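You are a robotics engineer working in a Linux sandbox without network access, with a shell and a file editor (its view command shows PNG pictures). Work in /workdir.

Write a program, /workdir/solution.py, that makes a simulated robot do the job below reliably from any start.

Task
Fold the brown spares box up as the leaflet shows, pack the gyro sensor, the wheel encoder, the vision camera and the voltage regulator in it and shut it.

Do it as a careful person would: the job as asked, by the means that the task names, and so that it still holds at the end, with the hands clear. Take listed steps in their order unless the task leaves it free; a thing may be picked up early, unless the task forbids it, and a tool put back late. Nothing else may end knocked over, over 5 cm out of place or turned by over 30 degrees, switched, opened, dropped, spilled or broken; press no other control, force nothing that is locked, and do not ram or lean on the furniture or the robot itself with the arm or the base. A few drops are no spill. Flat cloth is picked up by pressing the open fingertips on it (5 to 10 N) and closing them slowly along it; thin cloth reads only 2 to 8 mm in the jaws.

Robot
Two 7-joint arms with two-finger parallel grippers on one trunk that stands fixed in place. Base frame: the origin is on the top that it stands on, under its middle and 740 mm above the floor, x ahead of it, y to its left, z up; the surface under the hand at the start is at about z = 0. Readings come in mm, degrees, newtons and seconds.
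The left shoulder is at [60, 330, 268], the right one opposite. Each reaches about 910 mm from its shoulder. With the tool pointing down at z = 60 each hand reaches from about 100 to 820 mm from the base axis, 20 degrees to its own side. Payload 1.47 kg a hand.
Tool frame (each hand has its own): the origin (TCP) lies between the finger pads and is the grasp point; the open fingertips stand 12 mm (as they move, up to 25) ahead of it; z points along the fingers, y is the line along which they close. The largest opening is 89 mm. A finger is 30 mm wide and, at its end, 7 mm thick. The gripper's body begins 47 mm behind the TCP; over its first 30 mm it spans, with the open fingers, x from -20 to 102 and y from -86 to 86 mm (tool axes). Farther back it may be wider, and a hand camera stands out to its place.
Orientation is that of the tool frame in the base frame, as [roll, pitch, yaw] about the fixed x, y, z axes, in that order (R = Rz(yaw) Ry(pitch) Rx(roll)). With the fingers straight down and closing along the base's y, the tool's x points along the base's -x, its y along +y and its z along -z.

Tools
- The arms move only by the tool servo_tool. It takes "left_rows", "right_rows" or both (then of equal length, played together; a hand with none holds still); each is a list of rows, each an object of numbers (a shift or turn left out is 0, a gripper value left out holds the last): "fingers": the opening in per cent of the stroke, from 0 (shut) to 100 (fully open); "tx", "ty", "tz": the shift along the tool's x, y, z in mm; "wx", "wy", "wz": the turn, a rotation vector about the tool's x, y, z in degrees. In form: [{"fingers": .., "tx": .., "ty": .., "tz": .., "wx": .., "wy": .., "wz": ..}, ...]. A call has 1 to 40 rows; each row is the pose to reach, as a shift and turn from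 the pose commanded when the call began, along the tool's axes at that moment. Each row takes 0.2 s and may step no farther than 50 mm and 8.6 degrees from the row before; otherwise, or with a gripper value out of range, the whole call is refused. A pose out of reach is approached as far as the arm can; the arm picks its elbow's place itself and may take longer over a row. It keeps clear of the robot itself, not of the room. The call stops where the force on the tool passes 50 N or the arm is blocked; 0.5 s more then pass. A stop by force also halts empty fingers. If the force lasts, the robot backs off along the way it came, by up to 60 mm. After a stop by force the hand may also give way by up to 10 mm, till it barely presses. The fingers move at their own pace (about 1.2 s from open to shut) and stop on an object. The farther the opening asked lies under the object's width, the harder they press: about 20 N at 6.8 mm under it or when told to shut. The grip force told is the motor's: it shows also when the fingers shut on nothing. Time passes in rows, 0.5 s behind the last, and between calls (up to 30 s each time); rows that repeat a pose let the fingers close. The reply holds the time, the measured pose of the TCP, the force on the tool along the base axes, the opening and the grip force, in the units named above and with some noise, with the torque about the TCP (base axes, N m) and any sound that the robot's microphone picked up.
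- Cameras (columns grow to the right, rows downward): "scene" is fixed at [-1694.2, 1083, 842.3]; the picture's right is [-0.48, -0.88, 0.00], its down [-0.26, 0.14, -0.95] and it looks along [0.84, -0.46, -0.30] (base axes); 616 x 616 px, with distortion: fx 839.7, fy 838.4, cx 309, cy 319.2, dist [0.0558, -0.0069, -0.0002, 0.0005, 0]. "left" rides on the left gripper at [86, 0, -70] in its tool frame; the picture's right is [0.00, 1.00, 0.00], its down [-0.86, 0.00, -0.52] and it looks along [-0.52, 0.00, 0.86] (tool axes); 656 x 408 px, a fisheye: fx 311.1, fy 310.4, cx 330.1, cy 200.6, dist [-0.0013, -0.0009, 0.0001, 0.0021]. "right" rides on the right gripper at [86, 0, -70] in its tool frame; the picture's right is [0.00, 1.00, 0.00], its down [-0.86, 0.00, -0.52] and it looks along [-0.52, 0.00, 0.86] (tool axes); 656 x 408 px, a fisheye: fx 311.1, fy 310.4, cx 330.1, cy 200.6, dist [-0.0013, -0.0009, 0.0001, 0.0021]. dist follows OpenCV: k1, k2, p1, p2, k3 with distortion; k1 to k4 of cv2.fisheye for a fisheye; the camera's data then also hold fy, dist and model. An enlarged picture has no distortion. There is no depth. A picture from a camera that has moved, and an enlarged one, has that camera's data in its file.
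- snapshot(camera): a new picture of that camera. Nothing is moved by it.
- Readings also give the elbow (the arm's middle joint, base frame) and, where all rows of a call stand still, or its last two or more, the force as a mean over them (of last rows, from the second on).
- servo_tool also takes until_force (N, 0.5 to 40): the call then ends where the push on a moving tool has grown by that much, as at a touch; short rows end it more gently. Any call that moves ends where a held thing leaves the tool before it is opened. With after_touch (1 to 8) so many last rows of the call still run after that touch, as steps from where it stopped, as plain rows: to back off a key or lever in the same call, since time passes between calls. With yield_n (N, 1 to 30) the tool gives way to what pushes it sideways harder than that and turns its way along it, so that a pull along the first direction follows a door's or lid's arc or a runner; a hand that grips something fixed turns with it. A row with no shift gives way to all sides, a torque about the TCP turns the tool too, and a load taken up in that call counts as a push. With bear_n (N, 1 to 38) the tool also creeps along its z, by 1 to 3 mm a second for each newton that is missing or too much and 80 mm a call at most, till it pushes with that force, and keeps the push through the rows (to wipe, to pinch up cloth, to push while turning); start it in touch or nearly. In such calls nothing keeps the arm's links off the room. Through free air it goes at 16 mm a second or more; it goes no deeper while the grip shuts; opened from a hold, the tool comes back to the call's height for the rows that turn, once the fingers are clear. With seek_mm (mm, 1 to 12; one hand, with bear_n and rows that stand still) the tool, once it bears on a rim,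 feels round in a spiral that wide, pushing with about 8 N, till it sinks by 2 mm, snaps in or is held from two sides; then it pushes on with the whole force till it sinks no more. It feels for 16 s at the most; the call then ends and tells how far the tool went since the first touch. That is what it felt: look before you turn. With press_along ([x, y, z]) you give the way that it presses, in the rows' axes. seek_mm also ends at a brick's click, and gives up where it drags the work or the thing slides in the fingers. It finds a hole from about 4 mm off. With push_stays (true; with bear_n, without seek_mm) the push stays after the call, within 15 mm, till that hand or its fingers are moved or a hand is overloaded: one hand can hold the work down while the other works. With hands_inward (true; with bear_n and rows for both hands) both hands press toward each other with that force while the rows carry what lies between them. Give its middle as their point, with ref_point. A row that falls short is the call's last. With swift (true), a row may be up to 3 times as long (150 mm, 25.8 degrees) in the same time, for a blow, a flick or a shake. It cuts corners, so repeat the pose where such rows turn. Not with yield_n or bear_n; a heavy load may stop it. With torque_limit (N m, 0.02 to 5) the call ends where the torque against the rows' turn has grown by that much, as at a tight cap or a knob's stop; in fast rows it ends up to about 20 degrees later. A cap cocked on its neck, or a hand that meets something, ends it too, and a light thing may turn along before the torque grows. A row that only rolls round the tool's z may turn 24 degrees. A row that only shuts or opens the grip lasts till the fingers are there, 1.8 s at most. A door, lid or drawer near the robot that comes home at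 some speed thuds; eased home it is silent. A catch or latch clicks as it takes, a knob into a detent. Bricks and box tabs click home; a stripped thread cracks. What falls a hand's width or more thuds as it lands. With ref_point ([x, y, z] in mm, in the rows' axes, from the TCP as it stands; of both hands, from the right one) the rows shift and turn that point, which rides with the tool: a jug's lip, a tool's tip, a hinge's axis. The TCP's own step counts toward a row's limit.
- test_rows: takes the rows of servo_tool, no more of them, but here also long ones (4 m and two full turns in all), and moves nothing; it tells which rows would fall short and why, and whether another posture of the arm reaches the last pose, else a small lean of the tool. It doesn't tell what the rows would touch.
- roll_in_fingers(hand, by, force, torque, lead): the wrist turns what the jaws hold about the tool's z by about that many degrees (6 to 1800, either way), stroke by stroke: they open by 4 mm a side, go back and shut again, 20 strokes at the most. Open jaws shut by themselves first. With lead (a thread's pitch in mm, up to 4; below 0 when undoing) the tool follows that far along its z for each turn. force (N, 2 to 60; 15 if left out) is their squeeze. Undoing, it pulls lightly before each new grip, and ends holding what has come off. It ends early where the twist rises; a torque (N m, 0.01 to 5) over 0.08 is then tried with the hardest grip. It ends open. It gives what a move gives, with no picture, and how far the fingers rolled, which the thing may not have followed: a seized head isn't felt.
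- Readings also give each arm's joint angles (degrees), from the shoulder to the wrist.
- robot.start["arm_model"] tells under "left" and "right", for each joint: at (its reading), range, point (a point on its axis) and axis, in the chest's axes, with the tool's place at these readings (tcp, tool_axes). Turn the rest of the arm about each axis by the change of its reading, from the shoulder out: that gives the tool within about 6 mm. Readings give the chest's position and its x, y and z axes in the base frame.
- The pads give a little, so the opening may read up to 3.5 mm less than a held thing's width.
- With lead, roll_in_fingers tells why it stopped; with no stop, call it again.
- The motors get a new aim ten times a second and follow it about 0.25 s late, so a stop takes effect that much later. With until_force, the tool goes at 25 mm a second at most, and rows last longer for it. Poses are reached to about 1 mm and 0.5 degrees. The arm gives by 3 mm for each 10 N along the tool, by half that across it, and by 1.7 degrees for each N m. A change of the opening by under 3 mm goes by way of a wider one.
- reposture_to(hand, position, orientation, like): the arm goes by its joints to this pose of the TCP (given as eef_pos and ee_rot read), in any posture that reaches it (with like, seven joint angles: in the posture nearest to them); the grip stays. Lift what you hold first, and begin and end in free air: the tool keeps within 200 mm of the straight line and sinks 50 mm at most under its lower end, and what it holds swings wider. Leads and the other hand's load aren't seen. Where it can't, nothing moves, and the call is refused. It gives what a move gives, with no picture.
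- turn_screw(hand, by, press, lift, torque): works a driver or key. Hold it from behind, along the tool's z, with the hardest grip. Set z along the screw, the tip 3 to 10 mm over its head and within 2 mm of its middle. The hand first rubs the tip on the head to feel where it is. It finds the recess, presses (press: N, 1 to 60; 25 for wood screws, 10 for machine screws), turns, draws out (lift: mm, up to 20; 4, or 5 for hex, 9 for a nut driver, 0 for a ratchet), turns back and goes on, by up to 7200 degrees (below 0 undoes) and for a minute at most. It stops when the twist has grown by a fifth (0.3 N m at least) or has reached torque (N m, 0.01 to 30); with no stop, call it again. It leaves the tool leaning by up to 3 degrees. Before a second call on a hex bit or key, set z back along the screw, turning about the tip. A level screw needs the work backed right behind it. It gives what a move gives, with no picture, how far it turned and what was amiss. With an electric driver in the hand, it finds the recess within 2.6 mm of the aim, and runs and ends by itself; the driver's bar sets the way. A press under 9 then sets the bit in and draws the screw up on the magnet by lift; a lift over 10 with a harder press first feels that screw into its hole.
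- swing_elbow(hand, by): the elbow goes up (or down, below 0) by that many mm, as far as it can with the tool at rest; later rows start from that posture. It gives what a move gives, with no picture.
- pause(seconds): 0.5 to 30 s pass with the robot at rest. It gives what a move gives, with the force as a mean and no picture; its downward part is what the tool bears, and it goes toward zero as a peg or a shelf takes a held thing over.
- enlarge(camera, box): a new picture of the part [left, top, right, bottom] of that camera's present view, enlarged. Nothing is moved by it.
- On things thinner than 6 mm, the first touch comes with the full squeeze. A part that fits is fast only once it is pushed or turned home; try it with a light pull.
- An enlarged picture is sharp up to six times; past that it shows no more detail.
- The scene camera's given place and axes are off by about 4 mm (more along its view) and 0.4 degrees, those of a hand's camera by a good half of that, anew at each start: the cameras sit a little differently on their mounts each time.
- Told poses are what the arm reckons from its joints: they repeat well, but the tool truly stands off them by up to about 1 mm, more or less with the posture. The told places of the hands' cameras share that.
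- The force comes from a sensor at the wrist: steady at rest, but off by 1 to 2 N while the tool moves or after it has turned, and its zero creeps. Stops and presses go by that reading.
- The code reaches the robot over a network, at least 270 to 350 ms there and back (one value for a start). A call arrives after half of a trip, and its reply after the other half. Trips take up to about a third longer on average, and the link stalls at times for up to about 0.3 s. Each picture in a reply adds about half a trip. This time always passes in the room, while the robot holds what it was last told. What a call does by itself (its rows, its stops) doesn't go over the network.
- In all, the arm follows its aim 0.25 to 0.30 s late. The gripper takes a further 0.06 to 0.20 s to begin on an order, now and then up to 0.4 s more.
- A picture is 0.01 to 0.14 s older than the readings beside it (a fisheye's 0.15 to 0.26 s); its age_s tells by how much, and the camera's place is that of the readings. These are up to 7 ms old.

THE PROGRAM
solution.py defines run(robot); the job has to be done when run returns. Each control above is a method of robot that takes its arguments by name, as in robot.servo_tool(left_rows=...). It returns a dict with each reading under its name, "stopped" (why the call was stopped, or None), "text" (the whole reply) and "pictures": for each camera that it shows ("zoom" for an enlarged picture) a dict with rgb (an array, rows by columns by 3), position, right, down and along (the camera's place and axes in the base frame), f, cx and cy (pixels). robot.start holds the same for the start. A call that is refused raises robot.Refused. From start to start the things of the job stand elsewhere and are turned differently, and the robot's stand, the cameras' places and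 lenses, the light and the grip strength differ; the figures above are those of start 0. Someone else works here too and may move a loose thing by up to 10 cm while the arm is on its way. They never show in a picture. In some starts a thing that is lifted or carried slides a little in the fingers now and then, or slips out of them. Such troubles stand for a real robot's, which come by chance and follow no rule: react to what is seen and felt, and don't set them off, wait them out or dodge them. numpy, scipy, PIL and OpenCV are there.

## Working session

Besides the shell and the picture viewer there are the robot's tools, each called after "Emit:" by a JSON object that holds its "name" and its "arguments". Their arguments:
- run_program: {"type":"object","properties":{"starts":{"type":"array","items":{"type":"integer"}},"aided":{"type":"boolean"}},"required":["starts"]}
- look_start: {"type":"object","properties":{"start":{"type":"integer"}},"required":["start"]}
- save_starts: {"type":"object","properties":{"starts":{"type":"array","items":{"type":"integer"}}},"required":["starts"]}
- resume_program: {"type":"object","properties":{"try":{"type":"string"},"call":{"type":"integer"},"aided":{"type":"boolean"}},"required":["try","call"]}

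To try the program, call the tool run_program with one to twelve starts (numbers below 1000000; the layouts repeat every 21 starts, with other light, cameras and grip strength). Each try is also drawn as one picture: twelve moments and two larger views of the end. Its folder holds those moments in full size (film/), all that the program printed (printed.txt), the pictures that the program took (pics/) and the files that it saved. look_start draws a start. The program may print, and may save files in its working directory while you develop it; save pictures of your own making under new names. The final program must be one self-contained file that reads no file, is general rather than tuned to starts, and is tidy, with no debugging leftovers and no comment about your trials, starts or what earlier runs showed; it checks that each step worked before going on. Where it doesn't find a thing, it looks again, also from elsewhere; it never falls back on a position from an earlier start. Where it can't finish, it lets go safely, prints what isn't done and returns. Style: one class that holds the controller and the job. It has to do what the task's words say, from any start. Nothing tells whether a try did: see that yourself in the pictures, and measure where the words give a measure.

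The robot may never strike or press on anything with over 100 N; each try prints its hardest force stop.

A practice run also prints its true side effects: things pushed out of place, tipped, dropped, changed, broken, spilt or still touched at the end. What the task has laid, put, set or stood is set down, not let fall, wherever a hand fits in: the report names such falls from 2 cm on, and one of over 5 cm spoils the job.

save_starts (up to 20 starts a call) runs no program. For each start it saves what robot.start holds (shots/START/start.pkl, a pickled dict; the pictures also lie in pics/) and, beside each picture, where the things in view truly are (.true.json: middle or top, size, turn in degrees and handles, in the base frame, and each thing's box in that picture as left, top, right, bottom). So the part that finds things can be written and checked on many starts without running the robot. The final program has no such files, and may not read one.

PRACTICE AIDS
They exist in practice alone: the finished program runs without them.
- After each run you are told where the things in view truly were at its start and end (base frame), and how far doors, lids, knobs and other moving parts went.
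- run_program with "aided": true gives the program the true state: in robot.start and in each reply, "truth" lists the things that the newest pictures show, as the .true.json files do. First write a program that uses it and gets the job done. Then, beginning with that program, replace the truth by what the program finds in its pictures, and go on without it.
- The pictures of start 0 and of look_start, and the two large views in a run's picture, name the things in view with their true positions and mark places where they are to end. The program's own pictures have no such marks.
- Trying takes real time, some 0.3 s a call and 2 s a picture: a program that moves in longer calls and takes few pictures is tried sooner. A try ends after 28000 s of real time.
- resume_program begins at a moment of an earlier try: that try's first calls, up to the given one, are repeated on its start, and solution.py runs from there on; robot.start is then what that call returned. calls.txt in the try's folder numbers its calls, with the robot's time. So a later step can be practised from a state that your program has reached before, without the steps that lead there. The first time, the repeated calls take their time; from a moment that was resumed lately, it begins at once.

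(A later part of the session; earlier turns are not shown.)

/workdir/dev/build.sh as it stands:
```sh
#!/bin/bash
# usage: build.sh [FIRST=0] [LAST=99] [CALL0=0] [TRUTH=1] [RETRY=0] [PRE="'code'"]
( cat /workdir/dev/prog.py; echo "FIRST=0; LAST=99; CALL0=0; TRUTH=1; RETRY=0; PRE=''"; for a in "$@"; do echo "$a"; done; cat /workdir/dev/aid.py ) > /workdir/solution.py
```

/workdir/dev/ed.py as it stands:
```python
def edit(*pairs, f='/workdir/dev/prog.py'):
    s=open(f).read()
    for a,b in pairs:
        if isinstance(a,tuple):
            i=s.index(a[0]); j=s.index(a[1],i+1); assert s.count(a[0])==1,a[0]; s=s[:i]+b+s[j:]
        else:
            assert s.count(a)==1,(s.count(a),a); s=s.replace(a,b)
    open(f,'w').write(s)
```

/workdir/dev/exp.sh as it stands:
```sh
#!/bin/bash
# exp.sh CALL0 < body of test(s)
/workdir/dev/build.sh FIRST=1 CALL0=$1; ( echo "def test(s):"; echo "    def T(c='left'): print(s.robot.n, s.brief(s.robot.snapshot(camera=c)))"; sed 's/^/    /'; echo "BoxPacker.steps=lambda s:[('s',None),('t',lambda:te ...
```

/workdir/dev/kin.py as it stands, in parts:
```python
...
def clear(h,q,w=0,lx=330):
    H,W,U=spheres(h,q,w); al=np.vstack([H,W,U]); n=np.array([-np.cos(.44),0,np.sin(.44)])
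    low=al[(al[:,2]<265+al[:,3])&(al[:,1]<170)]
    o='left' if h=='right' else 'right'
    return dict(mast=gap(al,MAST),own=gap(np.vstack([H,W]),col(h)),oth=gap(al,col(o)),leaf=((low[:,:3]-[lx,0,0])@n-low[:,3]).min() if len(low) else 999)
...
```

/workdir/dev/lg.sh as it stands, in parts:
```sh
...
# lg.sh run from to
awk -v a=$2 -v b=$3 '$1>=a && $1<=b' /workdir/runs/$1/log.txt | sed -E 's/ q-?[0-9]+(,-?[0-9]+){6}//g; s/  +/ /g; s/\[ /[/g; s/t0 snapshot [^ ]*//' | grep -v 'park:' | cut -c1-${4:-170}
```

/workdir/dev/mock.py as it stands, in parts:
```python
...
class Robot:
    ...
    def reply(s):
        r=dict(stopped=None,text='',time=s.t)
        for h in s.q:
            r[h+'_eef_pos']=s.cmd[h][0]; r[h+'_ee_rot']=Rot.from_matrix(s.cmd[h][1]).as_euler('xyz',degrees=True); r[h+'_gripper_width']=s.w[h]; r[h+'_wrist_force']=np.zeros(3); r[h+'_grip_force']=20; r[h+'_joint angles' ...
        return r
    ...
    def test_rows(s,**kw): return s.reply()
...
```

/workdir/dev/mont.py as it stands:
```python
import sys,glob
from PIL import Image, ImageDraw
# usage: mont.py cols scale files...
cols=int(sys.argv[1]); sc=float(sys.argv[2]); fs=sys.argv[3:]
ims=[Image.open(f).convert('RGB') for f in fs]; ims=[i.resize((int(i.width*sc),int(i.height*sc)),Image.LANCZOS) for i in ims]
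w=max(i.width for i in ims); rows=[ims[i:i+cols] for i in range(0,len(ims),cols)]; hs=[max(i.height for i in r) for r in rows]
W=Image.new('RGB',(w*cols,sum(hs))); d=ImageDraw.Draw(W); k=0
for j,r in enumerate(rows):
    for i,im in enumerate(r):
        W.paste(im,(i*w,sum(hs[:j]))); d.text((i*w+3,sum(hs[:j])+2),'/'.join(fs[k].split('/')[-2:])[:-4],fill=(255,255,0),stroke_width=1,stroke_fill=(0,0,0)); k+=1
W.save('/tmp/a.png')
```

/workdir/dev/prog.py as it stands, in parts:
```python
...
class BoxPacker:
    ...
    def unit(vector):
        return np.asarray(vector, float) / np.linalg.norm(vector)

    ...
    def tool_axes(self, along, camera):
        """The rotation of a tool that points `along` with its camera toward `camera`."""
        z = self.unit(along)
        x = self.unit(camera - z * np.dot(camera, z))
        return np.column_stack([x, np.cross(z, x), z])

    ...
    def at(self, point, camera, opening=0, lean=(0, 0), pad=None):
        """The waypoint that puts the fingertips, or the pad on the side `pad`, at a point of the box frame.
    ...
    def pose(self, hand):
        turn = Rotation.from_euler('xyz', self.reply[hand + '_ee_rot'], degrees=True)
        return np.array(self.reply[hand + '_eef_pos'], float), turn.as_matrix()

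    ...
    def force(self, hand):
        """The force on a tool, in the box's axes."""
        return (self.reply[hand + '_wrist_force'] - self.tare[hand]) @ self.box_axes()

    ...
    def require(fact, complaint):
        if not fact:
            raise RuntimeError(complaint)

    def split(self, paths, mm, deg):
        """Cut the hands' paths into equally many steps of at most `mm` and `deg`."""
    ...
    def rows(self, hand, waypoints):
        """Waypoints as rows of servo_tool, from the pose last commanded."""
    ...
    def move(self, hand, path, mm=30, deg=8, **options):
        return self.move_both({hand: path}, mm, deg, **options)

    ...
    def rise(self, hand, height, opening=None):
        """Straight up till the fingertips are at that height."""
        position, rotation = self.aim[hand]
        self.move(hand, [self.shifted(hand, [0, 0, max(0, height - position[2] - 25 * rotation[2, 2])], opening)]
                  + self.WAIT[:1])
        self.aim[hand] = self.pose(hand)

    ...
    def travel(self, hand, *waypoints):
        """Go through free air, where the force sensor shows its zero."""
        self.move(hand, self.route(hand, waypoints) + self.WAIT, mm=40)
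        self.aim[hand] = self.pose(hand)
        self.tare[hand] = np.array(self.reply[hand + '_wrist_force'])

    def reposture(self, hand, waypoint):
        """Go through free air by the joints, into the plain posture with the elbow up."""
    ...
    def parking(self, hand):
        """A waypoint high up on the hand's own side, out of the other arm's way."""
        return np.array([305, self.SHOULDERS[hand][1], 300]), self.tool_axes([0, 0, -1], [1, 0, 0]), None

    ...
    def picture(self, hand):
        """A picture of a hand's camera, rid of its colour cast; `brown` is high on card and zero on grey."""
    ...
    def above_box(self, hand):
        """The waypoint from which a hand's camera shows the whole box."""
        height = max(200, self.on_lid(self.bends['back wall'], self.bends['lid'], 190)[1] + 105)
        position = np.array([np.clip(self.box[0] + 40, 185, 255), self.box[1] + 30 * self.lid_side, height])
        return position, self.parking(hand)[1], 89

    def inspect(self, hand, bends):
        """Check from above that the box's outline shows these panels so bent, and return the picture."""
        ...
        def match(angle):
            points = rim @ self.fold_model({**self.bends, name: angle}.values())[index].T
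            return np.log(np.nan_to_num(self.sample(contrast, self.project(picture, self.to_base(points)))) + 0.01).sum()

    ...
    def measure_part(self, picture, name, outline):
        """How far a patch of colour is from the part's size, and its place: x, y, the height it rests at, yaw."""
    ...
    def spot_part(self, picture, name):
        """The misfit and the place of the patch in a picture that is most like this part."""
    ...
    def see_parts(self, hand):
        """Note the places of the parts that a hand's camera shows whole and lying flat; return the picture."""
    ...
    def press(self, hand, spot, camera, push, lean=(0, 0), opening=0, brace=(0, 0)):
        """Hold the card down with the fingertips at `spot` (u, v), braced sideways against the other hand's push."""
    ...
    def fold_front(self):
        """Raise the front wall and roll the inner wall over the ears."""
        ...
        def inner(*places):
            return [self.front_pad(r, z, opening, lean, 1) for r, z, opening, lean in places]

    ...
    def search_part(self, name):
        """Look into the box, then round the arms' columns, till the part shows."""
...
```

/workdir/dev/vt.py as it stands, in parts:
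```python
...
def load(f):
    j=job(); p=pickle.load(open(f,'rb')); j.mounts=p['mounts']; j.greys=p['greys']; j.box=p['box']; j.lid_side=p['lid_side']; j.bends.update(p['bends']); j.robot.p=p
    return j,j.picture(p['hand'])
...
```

```bash
cd /workdir/runs; L(){ awk -v a=$2 -v b=$3 '$1>=a && $1<=b' $1/log.txt | sed -E 's/  +/ /g; s/\[ /[/g; s/t0 snapshot [^ ]*//' | cut -c1-${4:-200}; }; L 078_start145 212 218 330; L 078_start145 232 252 130 | grep -v park; echo; L 078_start145 358 367 300; echo; L 078_start155 388 405 220; grep -h 'lock_front:823' 078*/log.txt | sed -E 's/  +/ /g' | cut -c1-160
```

```text
212 t549 lock_front:819/fold_front:802 l [1.4 -74.6 13.5] F[2.4 -8.1 8.5] w18.4 g21 q58,8,10,143,-3,27,71
213 t554 lock_front:819/fold_front:802 l [1.1 -77.9 13.3] F[2.5 -5.1 7.8] w11.2 g17 q58,8,10,143,-4,28,71
214 t558 lock_front:819/fold_front:802 l [1.2 -79. 13.2] F[2.9 1.3 2.9] w9.2 g28 q58,8,10,143,-3,27,71
215 t559 rise:220/park:269/lock_front:822/fold_front:802 r [37. 46.7 95.6] F[0.3 -0. -0.2] w0.0 g23 q2,-46,35,167,38,60,36
216 t562 park:274/lock_front:822/fold_front:802 r [105. 205.8 274.6] F[0.4 -0.1 -0.3] w0.0 g23 q-8,-47,5,143,4,84,-4
217 t567 lock_front:823/fold_front:802 l [1.8 -82.7 14.4] F[0.3 -3.9 10.1] w19.6 g28 q65,18,6,125,-10,53,79 ['heard: click, click']
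218 t570 lock_front:825/fold_front:802 l [2.3 -79.9 16. ] F[0.3 -1.2 1.5] w33.6 g0 q64,17,7,127,-9,51,78 ["left hand out of reach, approached as far as the arm can: row 1 (row 1: the arm can't take that pose from this posture; short by 0.0 mm and 4.0 degrees)"]
218 TROUBLE left hand out of reach, approached as far as the arm can: row 1 (row 1: the arm can't take that pose from this posture; short by 0.0 mm and 4.0 degrees)
232  left box [204. -125. 2.] y179 t0
232 FIT met 0.72 err [-0.4 0.2 0.5] wall top 14/82 inner wall 9/97 front wall 44/89
233 t607 hold_for_front:766/fold_front:790 l [-0.3 -184.9 110.8] F[1.5 -0.6 1.3] w40.4 g0 q62,-29,-2,162,2,42,57
234 t610 hold_for_front:767/fold_front:790 r [45.1 44.1 76.3] F[0.3 -0.1 -0.4] w0.0 g22 q1,-39,36,167,38,53,35
235  right box [204. -125. 2.] y179 t0
235 FIT met 0.62 err [-0.7 0.2 0.5] wall top 15/82 inner wall 9/97 front wall 53/89
236 t613 press:576/hold_for_front:769/fold_front:790 r [44.1 45.6 5.5] F[-0. -0.1 -0.1] w0.0 g22 q0,-19,44,170,44,31,33
237 t615 press:579/hold_for_front:769/fold_front:790 r [45.2 45. 3.8] F[-0.6 2.3 6.9] w0.0 g21 q0,-18,44,170,44,30,33
238 t618 press:581/hold_for_front:769/fold_front:790 r [45.4 44.8 3.1] F[-0.3 0.3 32.1] w0.0 g22 q1,-19,44,171,46,28,32
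239 t620 press:584/hold_for_front:769/fold_front:790 r [45.3 44.7 3.1] F[2.2 5.1 29.5] w0.0 g22 q1,-19,44,171,46,28,33
240 t622 fold_front:791 l [1.1 -193.5 20.3] F[1.6 -0.7 1.5] w30.4 g0 q92,-18,-36,177,25,1,30
241 t626 fold_front:792 l [0.2 -52.5 76.7] F[1.2 -0.3 1.2] w30.4 g0 q91,-5,-21,153,22,13,48
242 t630 fold_front:793 l [0.5 -172.3 64.3] F[0.9 -0.4 1.8] w0.0 g22 q74,-21,-16,166,-1,25,59
243 t634 fold_front:796 l [0. -51.2 60.1] F[1.1 -1.1 1.3] w0.0 g22 q81,0,-12,145,9,24,60
244 t637 fold_front:798 l [0.6 -75.1 54.1] F[1.3 -0.4 1.1] w50.0 g0 q80,-1,-12,149,7,23,61
245 t640 fold_front:799 l [0.5 -66.4 26.7] F[1.1 -2. 2.3] w35.2 g1 q80,4,-10,149,14,17,55
246 t642 fold_front:800 l [0.5 -71.9 8.9] F[0.9 -2.8 1.3] w24.0 g1 q86,10,-16,141,5,27,64
247 t645 lock_front:819/fold_front:802 l [0.4 -78.6 10.3] F[0.3 -3.1 1.1] w10.4 g1 q85,8,-16,144,7,25,62 STOP stopped in row 12 (l
248 t647 lock_front:819/fold_front:802 l [0.5 -78. 10.2] F[0.2 -9.3 2.8] w11.6 g4 q86,10,-16,142,6,28,64
249 t652 lock_front:819/fold_front:802 l [0.4 -80. 10.4] F[0.6 -0.8 1.4] w9.2 g28 q85,9,-16,143,5,27,64
252 t661 lock_front:823/fold_front:802 l [1.3 -81.6 15.8] F[0.8 -3. 10.4] w18.8 g27 q87,19,-16,125,0,52,71

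358 t954 rise:220/pack:1100 l [-38.7 32.9 109.8] F[0.2 0.1 -0.3] w49.6 g0 q121,31,-52,103,17,77,-27
359 t958 search_part:1106/pack:1093 l [39.7 30.7 218.9] F[0.6 0.6 0. ] w88.8 g0 q146,21,-88,111,22,69,48
360  left box [215. -84. 2.] y180 t0 wheel[176. -121. 11. -93. 0.]
360 PART gyro m3.0 [-0.5 0.5 0. 179.7]
360 PART whee m5.1 [0.7 3. 0. 378. ]
360 PART visi m1.3 [0.5 0.5 0. 180. ]
360 PART volt m1.8 [-0.1 0.2 0. 180.2]
361  box [215. -84. 2.] y180 t0
362 t0 test_rows reachable:989/choose_grip:1023/carry_part:1042/pack:1099 ['every row is in reach']
363 t960 carry_part:1044/pack:1099 l [39.8 30.7 218.9] F[0.8 0.5 0.2] w88.8 g0 q146,21,-88,111,22,69,48
364 t965 carry_part:1045/pack:1099 l [-74.3 -245.1 61.9] F[0.1 0.4 -0.3] w88.8 g0 q175,113,-106,165,69,119,-79
365  left box [215. -84. 2.] y180 t0
365 PART visi m0.9 [-0.2 1.5 0. 179.7]
366 t968 grip_part:1063/carry_part:1051/pack:1099 l [-74.2 -245.1 50.3] F[0.4 0.5 -0.2] w51.6 g0 q175,117,-103,165,73,122,-80
367 t969 grip_part:1064/carry_part:1051/pack:1099 l [-74.2 -245.1 50.4] F[0.1 -0. 0.1] w51.6 g0 q175,117,-103,165,73,122,-80 ['left hand out of reach, approached as far as the arm can: row 1 (row 1: joint 1, 2 at its end (1 is at the shoulder); short by 5.0 mm and 0.0 degrees)']
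367 TROUBLE left hand out of reach, approached as far as the arm can: row 1 (row 1: joint 1, 2 at its end (1 is at the shoulder); short by 5.0 mm and 0.0 degrees)

388 t1006 carry_part:1045/pack:1099 r [-243. -588.5 61.3] F[-0.2 0.2 -0.7] w88.8 g0 q-82,-41,-33,171,-31,58,171 ['stops so far: 1, the hardest at 50 N']
389  right box [215. 84. 2.] y0 t0
389 PART volt m1.5 [2. -0.8 0. 0.3]
390 t1012 carry_part:1053/pack:1099 r [-3.1 -293.2 59.9] F[0.1 0.4 -0.5] w88.8 g0 q31,-37,16,173,5,52,144 ['stops so far: 1, the hardest at 50 N']
391 t1014 rise:220/pack:1100 r [-2.8 -293.5 109.6] F[-0. 0.2 0. ] w88.8 g0 q32,-45,13,168,4,65,143 ['stops so far: 1, the hardest at 50 N']
392 t0 test_rows reachable:989/choose_grip:1023/carry_part:1042/pack:1099 ["right hand would fall short: row 21, 22 (row 21: the arm would meet the robot's body; short by 25.0 mm and 118.0 degrees; another posture of the
393 t0 test_rows reachable:989/choose_grip:1023/carry_part:1042/pack:1099 ["right hand would fall short: row 20, 21 (row 20: the arm would meet the robot's body; short by 88.0 mm and 111.0 degrees; another posture of the
394 t0 test_rows reachable:989/choose_grip:1023/carry_part:1042/pack:1099 ["right hand would fall short: row 21, 22 (row 21: the arm would meet the robot's body; short by 25.0 mm and 117.0 degrees; another posture of the
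395 t0 test_rows reachable:989/choose_grip:1023/carry_part:1042/pack:1099 ["right hand would fall short: row 20, 21 (row 20: the arm would meet the robot's body; short by 92.0 mm and 112.0 degrees; another posture of the
396 t0 test_rows reachable:989/choose_grip:1023/carry_part:1042/pack:1099 ["right hand would fall short: row 21, 22 (row 21: the arm would meet the robot's body; short by 25.0 mm and 114.0 degrees; another posture of the
397 t0 test_rows reachable:989/choose_grip:1023/carry_part:1042/pack:1099 ["right hand would fall short: row 20, 21 (row 20: the arm would meet the robot's body; short by 95.0 mm and 113.0 degrees; another posture of the
398 t0 test_rows reachable:989/choose_grip:1023/carry_part:1042/pack:1099 ["right hand would fall short: row 23, 24 (row 23: the arm would meet the robot's body; short by 25.0 mm and 119.0 degrees; another posture of the
399 t0 test_rows reachable:989/choose_grip:1023/carry_part:1042/pack:1099 ["right hand would fall short: row 22, 23 (row 22: the arm would meet the robot's body; short by 85.0 mm and 111.0 degrees; another posture of the
400 t0 test_rows reachable:989/choose_grip:1023/carry_part:1042/pack:1099 ["right hand would fall short: row 22, 23 (row 22: the arm would meet the robot's body; short by 44.0 mm and 122.0 degrees; another posture of the
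401 t0 test_rows reachable:989/choose_grip:1023/carry_part:1042/pack:1099 ['right hand would fall short: row 3, 4, 5, 6, 7, 8, 9, 10, 11, 12, 13, 14, 15, 16, 17, 18, 19, 20, 21, 22, 23, 24, 25, 26 (row 3: joint 2, 4 at i
402 t0 test_rows reachable:989/choose_grip:1023/carry_part:1042/pack:1099 ["right hand would fall short: row 22, 23 (row 22: the arm would meet the robot's body; short by 45.0 mm and 124.0 degrees; another posture of the
403 t0 test_rows reachable:989/choose_grip:1023/carry_part:1042/pack:1099 ['right hand would fall short: row 3, 4, 5, 11, 18, 21, 24, 25, 26 (row 3: joint 2, 4 at its end (1 is at the shoulder); short by 16.0 mm and 51.0
404 t0 test_rows reachable:989/choose_grip:1023/carry_part:1042/pack:1099 ["right hand would fall short: row 22, 23 (row 22: the arm would meet the robot's body; short by 45.0 mm and 120.0 degrees; another posture of the
405 t0 test_rows reachable:989/choose_grip:1023/carry_part:1042/pack:1099 ["right hand would fall short: row 4, 5, 6, 7, 8, 9, 10, 11, 12, 13, 14, 15, 16, 17, 18, 19, 20, 21, 22, 23, 24, 25, 26 (row 4: the arm would meet
405 TROUBLE the voltage regulator is out of reach
229 t598 lock_front:823/fold_front:802 l [ 0.7 -81.8 13.7] F[ 1.9 -1.7 7.5] w20.0 g28 q64,19,8,125,-10,54,79 ['heard: click, click']
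217 t567 lock_front:823/fold_front:802 l [ 1.8 -82.7 14.4] F[ 0.3 -3.9 10.1] w19.6 g28 q65,18,6,125,-10,53,79 ['heard: click, click']
252 t661 lock_front:823/fold_front:802 l [ 1.3 -81.6 15.8] F[ 0.8 -3. 10.4] w18.8 g27 q87,19,-16,125,0,52,71
231 t576 lock_front:823/fold_front:802 l [ 0.9 -83.5 14.3] F[-0.6 -1. 8.5] w19.6 g28 q62,18,9,125,-10,53,79 ['heard: click, click']
238 t633 lock_front:823/fold_front:802 l [ 0.8 -82.1 14.6] F[-2. -1.8 10.1] w19.2 g27 q64,18,7,125,-10,53,79 ['heard: click, click']
229 t584 lock_front:823/fold_front:802 l [ 0.4 -83.2 14.2] F[-2. -4.4 9.3] w19.4 g28 q64,19,7,125,-10,53,79 ['heard: click, click']
228 t585 lock_front:823/fold_front:802 r [ 1.2 -84.8 12.1] F[0. 0.1 8.6] w20.5 g28 q41,22,31,125,-20,55,86 ['heard: click, click']
253 t643 lock_front:823/fold_front:802 r [ 1.1 -81.8 14. ] F[ 0.2 -2. 8.8] w19.6 g28 q43,21,29,124,-19,55,85 ['heard: click, click', 'stops so far: 1, the harde
237 t594 lock_front:823/fold_front:802 l [ 0.7 -83.1 14.3] F[-1.2 -2. 7.5] w19.5 g28 q62,18,9,125,-11,54,80 ['heard: click, click']
232 t596 lock_front:823/fold_front:802 r [ 0.6 -83.9 12.5] F[-0.1 0.1 6.8] w20.5 g21 q42,22,30,124,-20,56,87 ['heard: click, click']
```

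```bash
cd /workdir/runs; for r in 07[378]_*; do echo -n "$r "; grep -E '^(3|4|6|7) ' $r/steps.txt | sed -E 's/.*box \[ *([0-9]+)\. +(-?[0-9]+)\..*y(-?[0-9]+) t.*/\1,\2,\3/' | tr '\n' ' '; echo; done 2>/dev/null| cut -c10-; grep -A12 'TROUBLE stopped' 078_start155/log.txt | grep -E 'box \[' | head -1 | cut -c1-200; sed -n 136,139p 077_start140/calls.txt | cut -c1-300; cd ../dev; ./exp.sh 137 <<'EOF'
h='left'; side=end=-1
s.box=np.array([220,-138,0.]); s.aim[h]=s.at((-89.5,-45,27),90,0,(5,0))[:2]
camera, out, radius = 90, np.array([side, 0]), 45
hinge = np.array([side * s.SIDE_U, end * s.EAR_V])
finger = np.array([(side * thick, half * wide) for wide, thick in ((15, 0), (15, 6), (8, 11)) for half in (1, -1)])
def astride(v, z, lean=0): return s.at((hinge[0], end * v, z), camera, 30, (0, -end * lean))
def turned(angle):
    along = np.array([-side * sin(angle), end * cos(angle)]); normal = np.array([side * cos(angle), end * sin(angle)])
    weights = np.exp(-finger @ normal / 1.5); corner = weights @ finger / weights.sum()
    lever = radius - np.interp(angle, [0, 70], [26, 0]); point = hinge + lever * along + s.HALF_CARD * normal - corner
    lean = np.interp(angle, [15, 45], [8, 0]); opening = np.interp(angle, [80, 110], [28, 22])
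    return s.at((*point, 7 + lean / 4), camera, opening, out * 1.5 - along * lean, out)
s.aim[h]=s.pose(h)
s.move(h,[astride(45, 27), astride(45, 27), astride(65, 9, 4), astride(100, 9, 8)],mm=12)
for a in np.linspace(12,162,16):
    s.move(h,[turned(a)],mm=12); print(a,s.force('left'),s.force('right'),end=' '); T('left')
EOF
```

```text
126 202,-127,180 222,-136,179 203,-11,180 222,-4,-179 
129 200,129,0 224,135,3 204,9,1 223,5,-1 
131 200,-126,-180 221,-135,179 203,-9,180 223,-3,-179 
133 201,-127,-180 223,-134,178 202,-11,179 222,-5,-179 
136 200,-128,-180 220,-137,179 203,-10,179 223,-7,-179 
136 201,-128,180 221,-137,179 203,-11,179 222,-7,-179 
137 200,129,0 222,137,2 204,9,1 223,5,-1 
138 201,-131,180 220,-139,179 204,-8,180 223,-4,-179 
139 201,-127,-180 223,-136,178 203,-9,179 222,-5,-179 
140 202,-127,180 218,-138,179 203,-11,179 223,-6,-179 
141 200,-127,-180 223,-134,179 202,-11,178 223,-6,-179 
142 203,-128,-180 221,-137,179 203,-10,180 222,-6,-180 
144 200,-128,-180 226,-135,177 202,-11,179 223,-5,-179 
143 200,-128,-180 220,-137,179 202,-10,-180 222,-5,-179 
145 202,-129,-179 225,-135,178 204,-10,180 223,-6,-179 
146 201,-128,-180 225,-135,177 203,-9,179 222,-5,-179 
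148 202,-127,-180 224,-135,178 204,-9,179 222,-6,180 
151 202,-127,-180 221,-138,180 202,-13,179 223,-6,-179 
153 199,127,-1 222,135,1 202,10,0 223,4,-1 
155 201,127,0 219,138,1 202,10,0 223,5,-1 
156 201,-128,-180 223,-134,178 203,-8,180 223,-5,180 
158 200,127,0 225,134,2 203,11,1 223,6,-1 
143 t0 snapshot picture:319/find_box:482/find_again:1177 left box [242. 159.   2.] y2 t0
136 341.6 s servo_tool
137 343.7 s servo_tool
138 348.2 s servo_tool
139 351.2 s servo_tool
```

Emit:
{"name": "resume_program", "arguments": {"try": "077_start140", "call": 137, "aided": true}}

```text
start 140: the program ran to its end; ended at 368 s after 24 calls; force stops 1, the hardest at 50 N; side effects: spares box lid is still touched; spares box right front ear is still touched; picture: runs/079_start140/film.png
truly, at the start (base frame, mm): brown spares box middle [78.0, -153.0, 2.0], turned -171.0 degrees; gyro sensor middle [-3.0, 162.0, 17.0], turned -100.0 degrees; brown spares box inside top [78.0, -154.0, 3.0], turned -171.0 degrees; wheel encoder middle [69.0, 192.0, 17.0], turned -93.0 degrees; vision camera middle [141.0, 162.0, 18.0], turned -86.0 degrees; voltage regulator middle [213.0, 198.0, 17.0], turned -79.0 degrees; leaflet middle [478.0, -93.0, 133.0], turned -81.0 degrees; brown spares box left front ear middle [175.0, -29.0, 2.0], turned to -0.0 degrees (shut 90.0, open 0.0); brown spares box left side middle [192.0, -135.0, 2.0], turned to 0.0 degrees (shut 90.0, open 0.0); brown spares box left back ear middle [207.0, -239.0, 2.0], turned to 0.0 degrees (shut 90.0, open 0.0)
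truly, at the end (base frame, mm): brown spares box middle [242.0, -172.0, 2.0], turned -180.0 degrees; gyro sensor middle [-3.0, 162.0, 17.0], turned -100.0 degrees; brown spares box inside top [242.0, -173.0, 3.0], turned -180.0 degrees; wheel encoder middle [69.0, 192.0, 17.0], turned -93.0 degrees; vision camera middle [141.0, 162.0, 18.0], turned -86.0 degrees; voltage regulator middle [213.0, 198.0, 17.0], turned -79.0 degrees; brown spares box right front ear middle [168.0, -72.0, 26.0], turned to 40.4 degrees (shut 90.0, open 0.0); brown spares box left back ear middle [345.0, -275.0, 23.0], turned to -14.8 degrees (shut 90.0, open 0.0); brown spares box wall top middle [242.0, -40.0, 2.0], turned to -0.0 degrees (shut 90.0, open 0.0); brown spares box back wall middle [243.0, -277.0, 2.0], turned to -0.0 degrees (shut 90.0, open 0.0); brown spares box front wall middle [242.0, -66.0, 2.0], turned to 0.1 degrees (shut 90.0, open 0.0); brown spares box inner wall middle [241.0, -13.0, 2.0], turned to -0.0 degrees (shut 90.0, open 0.0); brown spares box lid middle [243.0, -377.0, 2.0], turned to 0.0 degrees (shut 90.0, open 0.0); brown spares box left lid wing middle [348.0, -380.0, 2.0], turned to 0.9 degrees (shut 90.0, open 0.0); brown spares box left front ear middle [309.0, -92.0, 30.0], turned to 87.4 degrees (shut 90.0, open 0.0); brown spares box right side middle [150.0, -172.0, 25.0], turned to 87.8 degrees (shut 90.0, open 0.0)
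truly, parts that move: brown spares box left front ear turns from 90 (shut) to 0 (open) degrees: -0 at the start, -33.9 to 164.6 on the way, 87.4 at the end; brown spares box left side turns from 90 (shut) to 0 (open) degrees: 0 at the start, 0 to 148.4 on the way, 79.5 at the end; brown spares box left back ear turns from 90 (shut) to 0 (open) degrees: 0 at the start, -33.9 to 0.2 on the way, -14.8 at the end; brown spares box left lid wing turns from 90 (shut) to 0 (open) degrees: 0 at the start, 0 to 0.9 on the way, 0.9 at the end; brown spares box lid turns from 90 (shut) to 0 (open) degrees: 0 at the start, -0.1 to 0.1 on the way, 0 at the end; brown spares box lid flap turns from 90 (shut) to 0 (open) degrees: 0 at the start, 0 to 0.1 on the way, 0.1 at the end; brown spares box back wall turns from 90 (shut) to 0 (open) degrees: -0 at the start, -0.1 to 0.2 on the way, -0 at the end; brown spares box right lid wing turns from 90 (shut) to 0 (open) degrees: 0 at the start, 0 to 0.1 on the way, 0.1 at the end
12.0 [-1.3  0.5 -0.2] [ 0.8 -1.4 14.7] 140  box [ 220. -137.    2.] y180 t0
22.0 [-1.7  0.4 -0.6] [ 0.7 -1.9 15. ] 142  box [ 221. -136.    2.] y179 t0
32.0 [-2.2  0.3 -0.6] [ 0.3 -1.7 15.2] 144  box [ 223. -135.    2.] y178 t0
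42.0 [-2.2 -0.1 -0.8] [ 0.3 -2.1 15. ] 146  box [ 225. -134.    2.] y178 t0
52.0 [-2.8 -0.8 -0.3] [ 0.5 -1.8 15. ] 148  box [ 227. -134.    2.] y177 t0
62.0 [-6.3 -5.2  2.6] [ 1.3  0.  14.1] 150  box [ 229. -134.    2.] y177 t0
72.0 [ -8.3 -10.2   5.1] [ 1.1  3.2 16.2] 152  box [ 230. -135.    2.] y177 t0
82.0 [-5.1 -6.2  1. ] [ 3.1  3.7 12.2] 154  box [ 234. -144.    2.] y177 t0
92.0 [ -5.2 -11.3   3.7] [ 2.5  3.5 15.8] 156  box [ 233. -146.    2.] y178 t0
  !! call 158 t: stopped in row 1 (right hand): the force on the tool passed its limit at 50 N (the readings are from after the stop); the commanded pose is now the me [1273, 1312, 1311, 210, 203, 154]
161  box [ 242. -172.    2.] y-180 t0 {'RS': 87.8, 'LBE': -14.8, 'RFE': 40.9, 'RBE': -12.3, 'LFE': 87.8}
```

```bash
cd /workdir/dev; cat > /tmp/e.py <<'EOF'
from ed import edit
edit(("""        spot, aside, lean = ((-side * 42, -52), 90 + side * 25, (0, -5)) if end > 0 else ((75, 165), 70, (5, 0))
""","""        on_base = (-side * 42, -end * 52), end * (90 + side * 25), (0, -end * 5)
        on_lid = (75, 165), 70, (5, 0)
        spot, aside, lean = on_lid if side > 0 > end else on_base
"""),
("self.press(holder, spot, aside, 16, lean)","self.press(holder, spot, aside, 20, lean)"),
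(("            short = re.search(r'.*out of reach","            elif stop:"),
"""            short = re.search(r'row (\\d+): [^)]*? short by ([\\d.]+) mm and ([\\d.]+) degrees', self.reply['text'])
            for hand, path in steps.items():
                self.aim[hand] = self.pose(hand) if stop or short else path[:40][-1][:2]
            slight = short and float(short[2]) < 3 and float(short[3]) < 5
            self.require(slight or 'out of reach' not in self.reply['text'], 'a pose is out of reach')
            if short or 'held thing' in stop:
                done = int(short[1]) if short else int(re.search(r'row (\\d+)', stop)[1]) - 1
                steps = self.split({hand: path[done:] for hand, path in steps.items()}, max(mm, 20), 8)
"""),
("""            if np.linalg.norm(self.aim[hand][0] - self.parking(hand)[0]) < 10:
                continue
            self.rise(hand, 110)
            if abs(self.reply[hand + '_joint angles'][2]) > 90:
                self.rise(hand, 280)
                self.reposture(hand, self.parking(hand))
            else:
                self.travel(hand, self.parking(hand))
""","""            if self.twisted(hand):
                self.rise(hand, 280)
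                self.reposture(hand, self.parking(hand))
            elif np.linalg.norm(self.aim[hand][0] - self.parking(hand)[0]) > 10:
                self.rise(hand, 110)
                self.travel(hand, self.parking(hand))
"""),
("""    def park(self, *hands):
""",'''    def twisted(self, hand):
        """Whether the upper arm has rolled far from the plain posture."""
        return abs(self.reply[hand + '_joint angles'][2]) > TW

    def park(self, *hands):
'''),
("""        self.travel(self.front, self.above_box(self.front))
        pictures = [self.see_parts(self.front)]
""","""        pictures = [self.see_parts(self.front)]
"""),
("""            if name not in self.parts:
                self.search_part(name)
            inside""","""            if self.twisted(self.front):
                self.park(self.front)
            self.travel(self.front, self.above_box(self.front))
            if name not in self.parts:
                self.search_part(name)
            inside"""),
(("        mask = np.uint8((low < hue)","        return min(fits"),
"""        glare = smooth[..., 0] * self.greys[picture['hand']][0] > 243
        fits = []
        for drift in (7, 14):
            mask = np.uint8((low < hue) & (hue < high + drift * glare) & (saturation > least) & (value > 25))
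            mask = cv2.morphologyEx(mask, cv2.MORPH_OPEN, np.ones((3, 3), np.uint8))
            fits += [self.measure_part(picture, name, cv2.convexHull(outline)[:, 0])
                     for outline in cv2.findContours(mask, cv2.RETR_EXTERNAL, cv2.CHAIN_APPROX_SIMPLE)[0]
                     if cv2.contourArea(outline) > 200]
"""),
(("    def fold_front(self):","        def inner("),
'''    def fold_front(self):
        if self.clicks < 2:
            self.roll_front()
            self.squeeze_front()
        self.lock_front()
        self.bends.update(dict.fromkeys(self.loose, 89.3))
        self.inspect(self.front, self.LOCKED)
        self.bends.update(dict.fromkeys(self.loose, 89.3) | self.LOCKED)
        self.loose.clear()

    def roll_front(self):
        """Raise the front wall and roll the inner wall over the ears."""
        hand = self.front

'''),
(("""        self.lock_front()
        self.bends.update(dict.fromkeys(self.loose, 89.3))
        self.inspect(hand""","        for _ in range(12):\n            width"),
'''
    def squeeze_front(self):
        """Squeeze the inner wall home, rocking so that its tabs ride over the base.

        Leaning the grip inward then shears the inner wall down, which takes the tabs into their slots.
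        """
        hand = self.front
'''),
(("        self.move(hand, [self.at((0, -79.3 - lean / 3","        for u in (0, 45, -35)"),
'''        leaning = [self.at((0, -79.3 - lean / 3, 10), 0, 0, (0, lean)) for lean in (0, 7, 14, 21)]
        self.move(hand, leaning + self.WAIT * 2 + [(None, None, 34)] + self.WAIT, mm=2, deg=1.5)
        self.move(hand, [self.at((0, -79.3, z), 0, 34) for z in (12, 70)])

    def lock_front(self):
        """Press on the top of the front wall till both tabs have clicked."""
        hand = self.front
        if self.clicks:
            self.bends.update(self.LOCKED)
'''),
("            self.move(hand, [self.at((u, -75, 70), 0)] + self.WAIT)\n","            self.travel(hand, self.at((u, -75, 70), 0))\n"))
EOF
python3 - < /tmp/e.py; cd ../runs; python3 - <<'EOF'
import glob,re,collections
D=collections.defaultdict(list)
for f in glob.glob('07[78]*/log.txt'):
    if '145' in f: continue
    for l in open(f):
        m=re.match(r'\d+ t\d+  (rise:\d+/park\S*|search_part:110[56]\S*) .* q(-?\d+),(-?\d+),(-?\d+)',l)
        if m: D[re.sub(r':\d+','',m[1])].append(abs(int(m[4])))
for k,v in D.items(): print(k,min(v),sorted(v)[len(v)//2],sorted(v)[-3:])
EOF
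```

```text
rise/park/survey 1 92 [103, 103, 103]
rise/park/drag_blank/fold_side 60 108 [115, 115, 116]
rise/park/fold_side 2 39 [64, 64, 64]
rise/park/carry_by_far_side/fold_side 13 32 [143, 143, 143]
rise/park/fold_ear 4 23 [40, 40, 40]
rise/park/ease_front_strip 13 15 [33, 33, 34]
rise/park/carry_by_far_side/hold_for_front/fold_front 14 26 [28, 29, 29]
rise/park/lock_front/fold_front 29 35 [36, 37, 37]
rise/park/fold_lid_flap 19 41 [143, 143, 144]
search_part/pack 0 25 [86, 95, 96]
rise/park/shut_lid 39 71 [73, 73, 74]
rise/park/press_lid 2 44 [44, 44, 45]
rise/park/find_box/survey 26 26 [26, 26, 26]
rise/park/stand_clear 3 23 [31, 33, 43]
rise/park/find_again 1 40 [46, 60, 62]
rise/park/search_part/pack 10 14 [21, 24, 39]
rise/park/carry_by_far_side/hold_for_front/ease_front_strip 15 22 [15, 22]
```

```bash
cd /workdir/dev; cat > /tmp/e.py <<'EOF'
from ed import edit
edit(("> TW","> 80"),("""        if self.clicks:
            self.bends.update(self.LOCKED)
""",""),
("""'the inner wall did not come home')
""","""'the inner wall did not come home')
        self.bends.update(self.LOCKED)
"""))
EOF
python3 - < /tmp/e.py; cat > /tmp/t.py <<'EOF'
from vt import *
for n in (308,326,329,332):
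    j,p=load('../runs/078_start153/v%03d.pkl'%n); print(n,j.spot_part(p,'wheel encoder'))
    for k in (1.1,1.2):
        q=pickle.load(open('../runs/078_start153/v%03d.pkl'%n,'rb')); q['rgb']=np.clip(q['rgb']*k,0,255).astype(np.uint8); j.robot.p=q; p=j.picture(q['hand']); print('   ',k,[(round(j.spot_part(p,x)[0],1)) for x in j.PARTS],j.spot_part(p,'wheel encoder')[1])
for t in ["left hand out of reach, approached as far as the arm can: row 1 (row 1: joint 1, 2 at its end (1 is at the shoulder); short by 5.0 mm and 0.0 degrees)","left hand out of reach, approached as far as the arm can: row 1 (row 1: the arm can't take that pose from this posture; short by 0.0 mm and 4.0 degrees)"]:
    print(re.search(r'row (\d+): .*? short by ([\d.]+) mm and ([\d.]+) degrees',t).groups())
EOF
python3 - < /tmp/t.py; sed -i 's/row (\\d+): \[^)\]\*? short by/row (\\d+): .*? short by/' prog.py; grep -n 'short by' prog.py; grep -h -o 'out of reach, approached.*' ../runs/*/log.txt | cut -c48-200 | sort | uniq -c | sort -rn | head -12; for n in 0 3; do timeout 250 python3 mock.py $n | grep -i -E 'ear|error|Trace' | cut -c1-200 | head -8; done
```

```text
308 (np.float64(13.211519619145552), array([ 135.9, -498.8,    9. ,  140. ]))
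    1.1 [np.float64(2.1), np.float64(13.3), np.float64(1.3), inf] [ 136.  -497.8    9.   145. ]
    1.2 [np.float64(2.1), np.float64(23.3), np.float64(1.3), inf] [ 141.6 -491.7    9.   150. ]
326 (inf, None)
    1.1 [inf, inf, inf, inf] None
    1.2 [inf, inf, inf, inf] None
329 (np.float64(2.6866677883689007), array([ 131.5, -493.3,    9. ,   80. ]))
    1.1 [inf, np.float64(1.9), np.float64(1.9), np.float64(7.5)] [ 133.4 -496.6    9.    80. ]
    1.2 [inf, inf, np.float64(1.9), np.float64(7.5)] None
332 (np.float64(1.3876019710008194), array([ 130.7, -494.8,    9. ,   85. ]))
    1.1 [inf, np.float64(11.1), np.float64(1.8), np.float64(0.5)] [ 119.4 -527.     9.    20. ]
    1.2 [inf, np.float64(10.8), np.float64(1.8), np.float64(0.5)] [ 128.9 -497.8    9.    75. ]
('1', '5.0', '0.0')
('1', '0.0', '4.0')
195:            short = re.search(r'row (\d+): .*? short by ([\d.]+) mm and ([\d.]+) degrees', self.reply['text'])
1007:        return 'short by' not in self.robot.test_rows(**{hand + '_rows': rows})['text']
      1  row 5 (row 5: the arm would meet the robot's body; short by 12.0 mm and 0.0 degrees)"]
      1  row 18 (row 18: the arm would meet the robot's body; short by 3.0 mm and 0.0 degrees)"]
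      1  row 1 (row 1: the arm would meet the other arm; short by 5.0 mm and 4.0 degrees)']
      1  row 1 (row 1: the arm can't take that pose from this posture; short by 0.0 mm and 4.0 degrees)"]
      1  row 1 (row 1: the arm can't take that pose from this posture; short by 0.0 mm and 4.0 degrees)
      1  row 1 (row 1: joint 1, 2 at its end (1 is at the shoulder); short by 5.0 mm and 0.0 degrees)']
      1  row 1 (row 1: joint 1, 2 at its end (1 is at the shoulder); short by 5.0 mm and 0.0 degrees)
0 the near side up: own 8 r@[232, -150, 27] L598/602/618/678
0 the near side up: oth 4 l@[93, -125, 110] L221/276/714
0 the near side up: axis 7 r@[189, -187, 167] L595/602/618/678
0 the near side up: q4 4 r@[232, -150, 27] L598/602/618/678
0 far front ear in: q4 7 r@[273, -294, 6] L587/746
0 far front ear in: leaf 6 l@[294, -28, 9] L747 s1
0 ear front ear in: arms 1 l@[183, -70, 8] L749 HH
0 ear front ear in: mast -12 l@[146, -22, 10] L747
3 the near side up: oth 4 r@[93, 125, 110] L221/276/714
3 far front ear in: q4 7 l@[273, 294, 6] L587/746
3 ear front ear in: arms 1 r@[183, 70, 8] L749 HH
3 ear front ear in: mast -12 r@[146, 22, 10] L747
3 ear front ear in: own 1 l@[258, 193, 6] L587/746
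3 ear front ear in: q4 -1 l@[258, 193, 6] L587/746
3  far back ear in: mast 9 r@[162, -47, 6] L587/746
3 near back ear in: arms 9 l@[176, 72, 8] L747 HHTraceback (most recent call last):
  File "/workdir/dev/mock.py", line 83, in <module>
    r.log={}; step()
              ~~~~^^
  File "/workdir/dev/prog.py", line 991, in press_lid
    raise RuntimeError('the lid does not stay down')
RuntimeError: the lid does not stay down
Traceback (most recent call last):
  File "/workdir/dev/mock.py", line 83, in <module>
    r.log={}; step()
              ~~~~^^
  File "/workdir/dev/prog.py", line 991, in press_lid
    raise RuntimeError('the lid does not stay down')
RuntimeError: the lid does not stay down
```

```bash
cd /workdir/dev; sed -n 70,90p mock.py | cut -c1-200; cp prog.py /tmp/p0.py; for v in "(55, 55), -60, (2, 5)" "(55, 60), -50, (3, 3)" "(58, 60), -55, (0, 4)"; do cp /tmp/p0.py prog.py; sed -i "s/spot, aside, lean = on_lid if side > 0 > end else on_base/spot, aside, lean = on_lid if side > 0 > end else on_base if end > 0 else ($v)/" prog.py; echo "$v"; M=25 python3 mock.py 3 2>/dev/null | grep -E 'ear front ear' ; M=25 python3 mock.py 1 2>/dev/null | grep -E 'ear front ear' | grep -v mast; done; cp /tmp/p0.py prog.py; cd ../runs/078_start153; python3 ../../dev/mont.py 2 1 v308.png v332.png
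```

```text
    packed=()
    def spot_part(s,p,n):
        t=truth(N)[n]; return 0,(np.array([*s.to_base([*s.SLOTS[list(s.PARTS).index(n)],3]),90]) if n in s.packed else np.array([*t['centre'][:2],9,t['yaw']]))
    def carry_part(s,h,n): super().carry_part(h,n); s.packed+=(n,); return True
    def find_edges(s,*a): return ([0],),[0]
    def gauge(s,*a): return 89
    def lock_front(s): s.clicks=2; super().lock_front()
    def find_box(s,*a):
        t=truth(N)['brown spares box']; s.lid_side=1 if abs(t['yaw'])<90 else -1; s.box=np.array([*t['centre'][:2],(t['yaw']+90)%180-90])
if __name__=='__main__':
    N=int(sys.argv[1]); r=Robot(N); j=Job(r); only=sys.argv[2:]
    for name,step in j.steps():
        if os.environ.get('END','zzz') in name: break
        r.log={}; step()
        if not only or any(o in name for o in only):
            for k,(v,t) in r.log.items():
                if v<float(os.environ.get('M',12)): print('%d %s: %s %d %s'%(N,name[-16:],k,v,t))
(55, 55), -60, (2, 5)
3 ear front ear in: arms 18 r@[183, 70, 8] L749 HH
3 ear front ear in: mast -12 r@[146, 22, 10] L747
3 ear front ear in: own 19 l@[271, 196, 6] L587/746
3 ear front ear in: q4 13 l@[271, 196, 6] L587/746
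1 ear front ear in: arms 18 l@[183, -70, 8] L749 HH
1 ear front ear in: own 19 r@[271, -196, 6] L587/746
1 ear front ear in: q4 13 r@[271, -196, 6] L587/746
(55, 60), -50, (3, 3)
3 ear front ear in: arms 20 r@[183, 70, 8] L749 HH
3 ear front ear in: mast -12 r@[146, 22, 10] L747
3 ear front ear in: q4 17 l@[271, 201, 6] L587/746
1 ear front ear in: arms 20 l@[183, -70, 8] L749 HH
1 ear front ear in: q4 17 r@[271, -201, 6] L587/746
1 ear front ear in: leaf 18 r@[275, -198, 6] L585/746 s1
(58, 60), -55, (0, 4)
3 ear front ear in: arms 18 r@[183, 70, 8] L749 HH
3 ear front ear in: mast -12 r@[146, 22, 10] L747
3 ear front ear in: own 13 l@[274, 201, 6] L587/746
3 ear front ear in: q4 8 l@[274, 201, 6] L587/746
1 ear front ear in: arms 18 l@[183, -70, 8] L749 HH
1 ear front ear in: own 13 r@[274, -201, 6] L587/746
1 ear front ear in: q4 8 r@[274, -201, 6] L587/746
```

View /tmp/a.png

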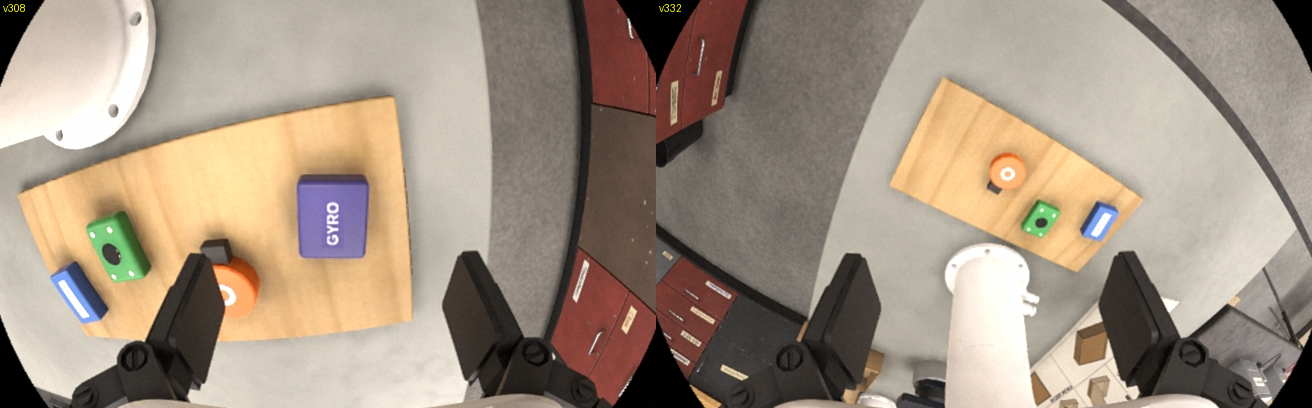

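```bash
cd /workdir/dev; cat > /tmp/e.py <<'EOF'
from ed import edit
edit((("        on_base = (-side * 42","        camera, out, radius"),"        spot, aside, lean = self.EAR_HOLDS[side, end]\n"),
("""    SHUT_PLACE = (198, -5)
""","""    SHUT_PLACE = (198, -5)
    # How the other hand holds the card down for each ear: the spot (u, v), its camera's heading, its lean.
    EAR_HOLDS = {(1, -1): ((75, 165), 70, (5, 0)), (-1, -1): ((55, 55), -60, (2, 5)),
                 (1, 1): ((-42, -52), 115, (0, -5)), (-1, 1): ((42, -52), 65, (0, -5))}
"""),("for drift in (7, 14)","for drift in (7, 10, 13)"))
EOF
python3 - < /tmp/e.py; ./exp.sh 0 <<'EOF'
h='left'; s.reposture(h,s.parking(h)); P=s.parking(h)[0]
def w(a): return (P,s.tool_axes([0,0,-1],np.array([cos(a),sin(a),0])),None)
s.travel(h,w(140))
for A in ((80,20,-30,-80,-120),(80,20,-37,-43,-80,-120)):
    print(s.robot.test_rows(left_rows=s.rows(h,[w(a) for a in A]))['text'][:300])
EOF
```

```text
(no output)
```

Emit:
{"name": "run_program", "arguments": {"starts": [0], "aided": true}}

```text
start 0: the program ran to its end; ended at 12 s after 6 calls; force stops 0; side effects: none; picture: runs/080_start0/film.png
truly, at the start (base frame, mm): brown spares box middle [169.0, -136.0, 2.0], turned -180.0 degrees; gyro sensor middle [-3.0, 162.0, 17.0], turned -100.0 degrees; brown spares box inside top [169.0, -138.0, 3.0], turned -180.0 degrees; wheel encoder middle [69.0, 192.0, 17.0], turned -93.0 degrees; vision camera middle [141.0, 162.0, 18.0], turned -86.0 degrees; voltage regulator middle [213.0, 198.0, 17.0], turned -79.0 degrees; leaflet middle [460.0, -101.0, 133.0], turned -76.0 degrees; brown spares box left front ear middle [283.0, -28.0, 2.0], turned to -0.0 degrees (shut 90.0, open 0.0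); brown spares box left side middle [284.0, -135.0, 2.0], turned to 0.0 degrees (shut 90.0, open 0.0)
truly, at the end (base frame, mm): brown spares box middle [169.0, -136.0, 2.0], turned -180.0 degrees; gyro sensor middle [-3.0, 162.0, 17.0], turned -100.0 degrees; brown spares box inside top [169.0, -138.0, 3.0], turned -180.0 degrees; wheel encoder middle [69.0, 192.0, 17.0], turned -93.0 degrees; vision camera middle [141.0, 162.0, 18.0], turned -86.0 degrees; voltage regulator middle [213.0, 198.0, 17.0], turned -79.0 degrees; leaflet middle [460.0, -101.0, 133.0], turned -76.0 degrees; spares board middle [105.0, 180.0, 5.0], turned -90.0 degrees; brown spares box left front ear middle [283.0, -28.0, 2.0], turned to -0.0 degrees (shut 90.0, open 0.0); brown spares box left side middle [284.0, -135.0, 2.0], turned to 0.0 degrees (shut 90.0, open 0.0)
truly, parts that move: brown spares box left front ear turns from 90 (shut) to 0 (open) degrees: -0 at the start, -0 to -0 on the way, -0 at the end; brown spares box left side turns from 90 (shut) to 0 (open) degrees: 0 at the start, 0 to 0 on the way, 0 at the end; brown spares box inner wall turns from 90 (shut) to 0 (open) degrees: 0 at the start, 0 to 0 on the way, 0 at the end
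every row is in reach
left hand would fall short: row 4, 5 (row 4: the arm would meet the robot's body; short by 0.0 mm and 39.0 degrees; another posture of the arm reaches the last pose)
The box is folded, packed and shut.
```

```bash
cd /workdir/dev; cat > /tmp/e.py <<'EOF'
from ed import edit
edit(("""        rows = []
        for position, rotation, opening in waypoints:
            turn = Rotation.from_matrix(turned.T @ rotation).as_rotvec(degrees=True)
""","""        rows, turn = [], np.zeros(3)
        for position, rotation, opening in waypoints:
            before, turn = turn, Rotation.from_matrix(turned.T @ rotation).as_rotvec(degrees=True)
            if np.linalg.norm(turn - before) > 180:
                turn -= 360 * self.unit(turn)
"""),("from the pose last commanded.\"\"\"\n        start","from the pose last commanded; a turn runs on past 180 degrees.\"\"\"\n        start"))
EOF
python3 - < /tmp/e.py; ./exp.sh 0 <<'EOF'
h='left'; s.reposture(h,s.parking(h)); P=s.parking(h)[0]
def w(a,l=(0,0)): return (P,s.tool_axes([*l,-1],np.array([cos(a),sin(a),0])),None)
s.travel(h,w(140))
for A in ((80,20,-30,-80,-120),(80,20,-37,-43,-80,-120)):
    print(s.robot.test_rows(left_rows=s.rows(h,[w(a) for a in A]))['text'][:300])
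s.travel(h,w(-60),w(-60,(-.3,.2)),w(-150,(-.3,.2)),w(-150)); print(s.reply['left_joint angles'],s.reply['time'])
s.travel(h,w(130),w(130,(-.3,.2))); print(s.reply['left_joint angles'],s.reply['time'])
EOF
```

```text
(no output)
```

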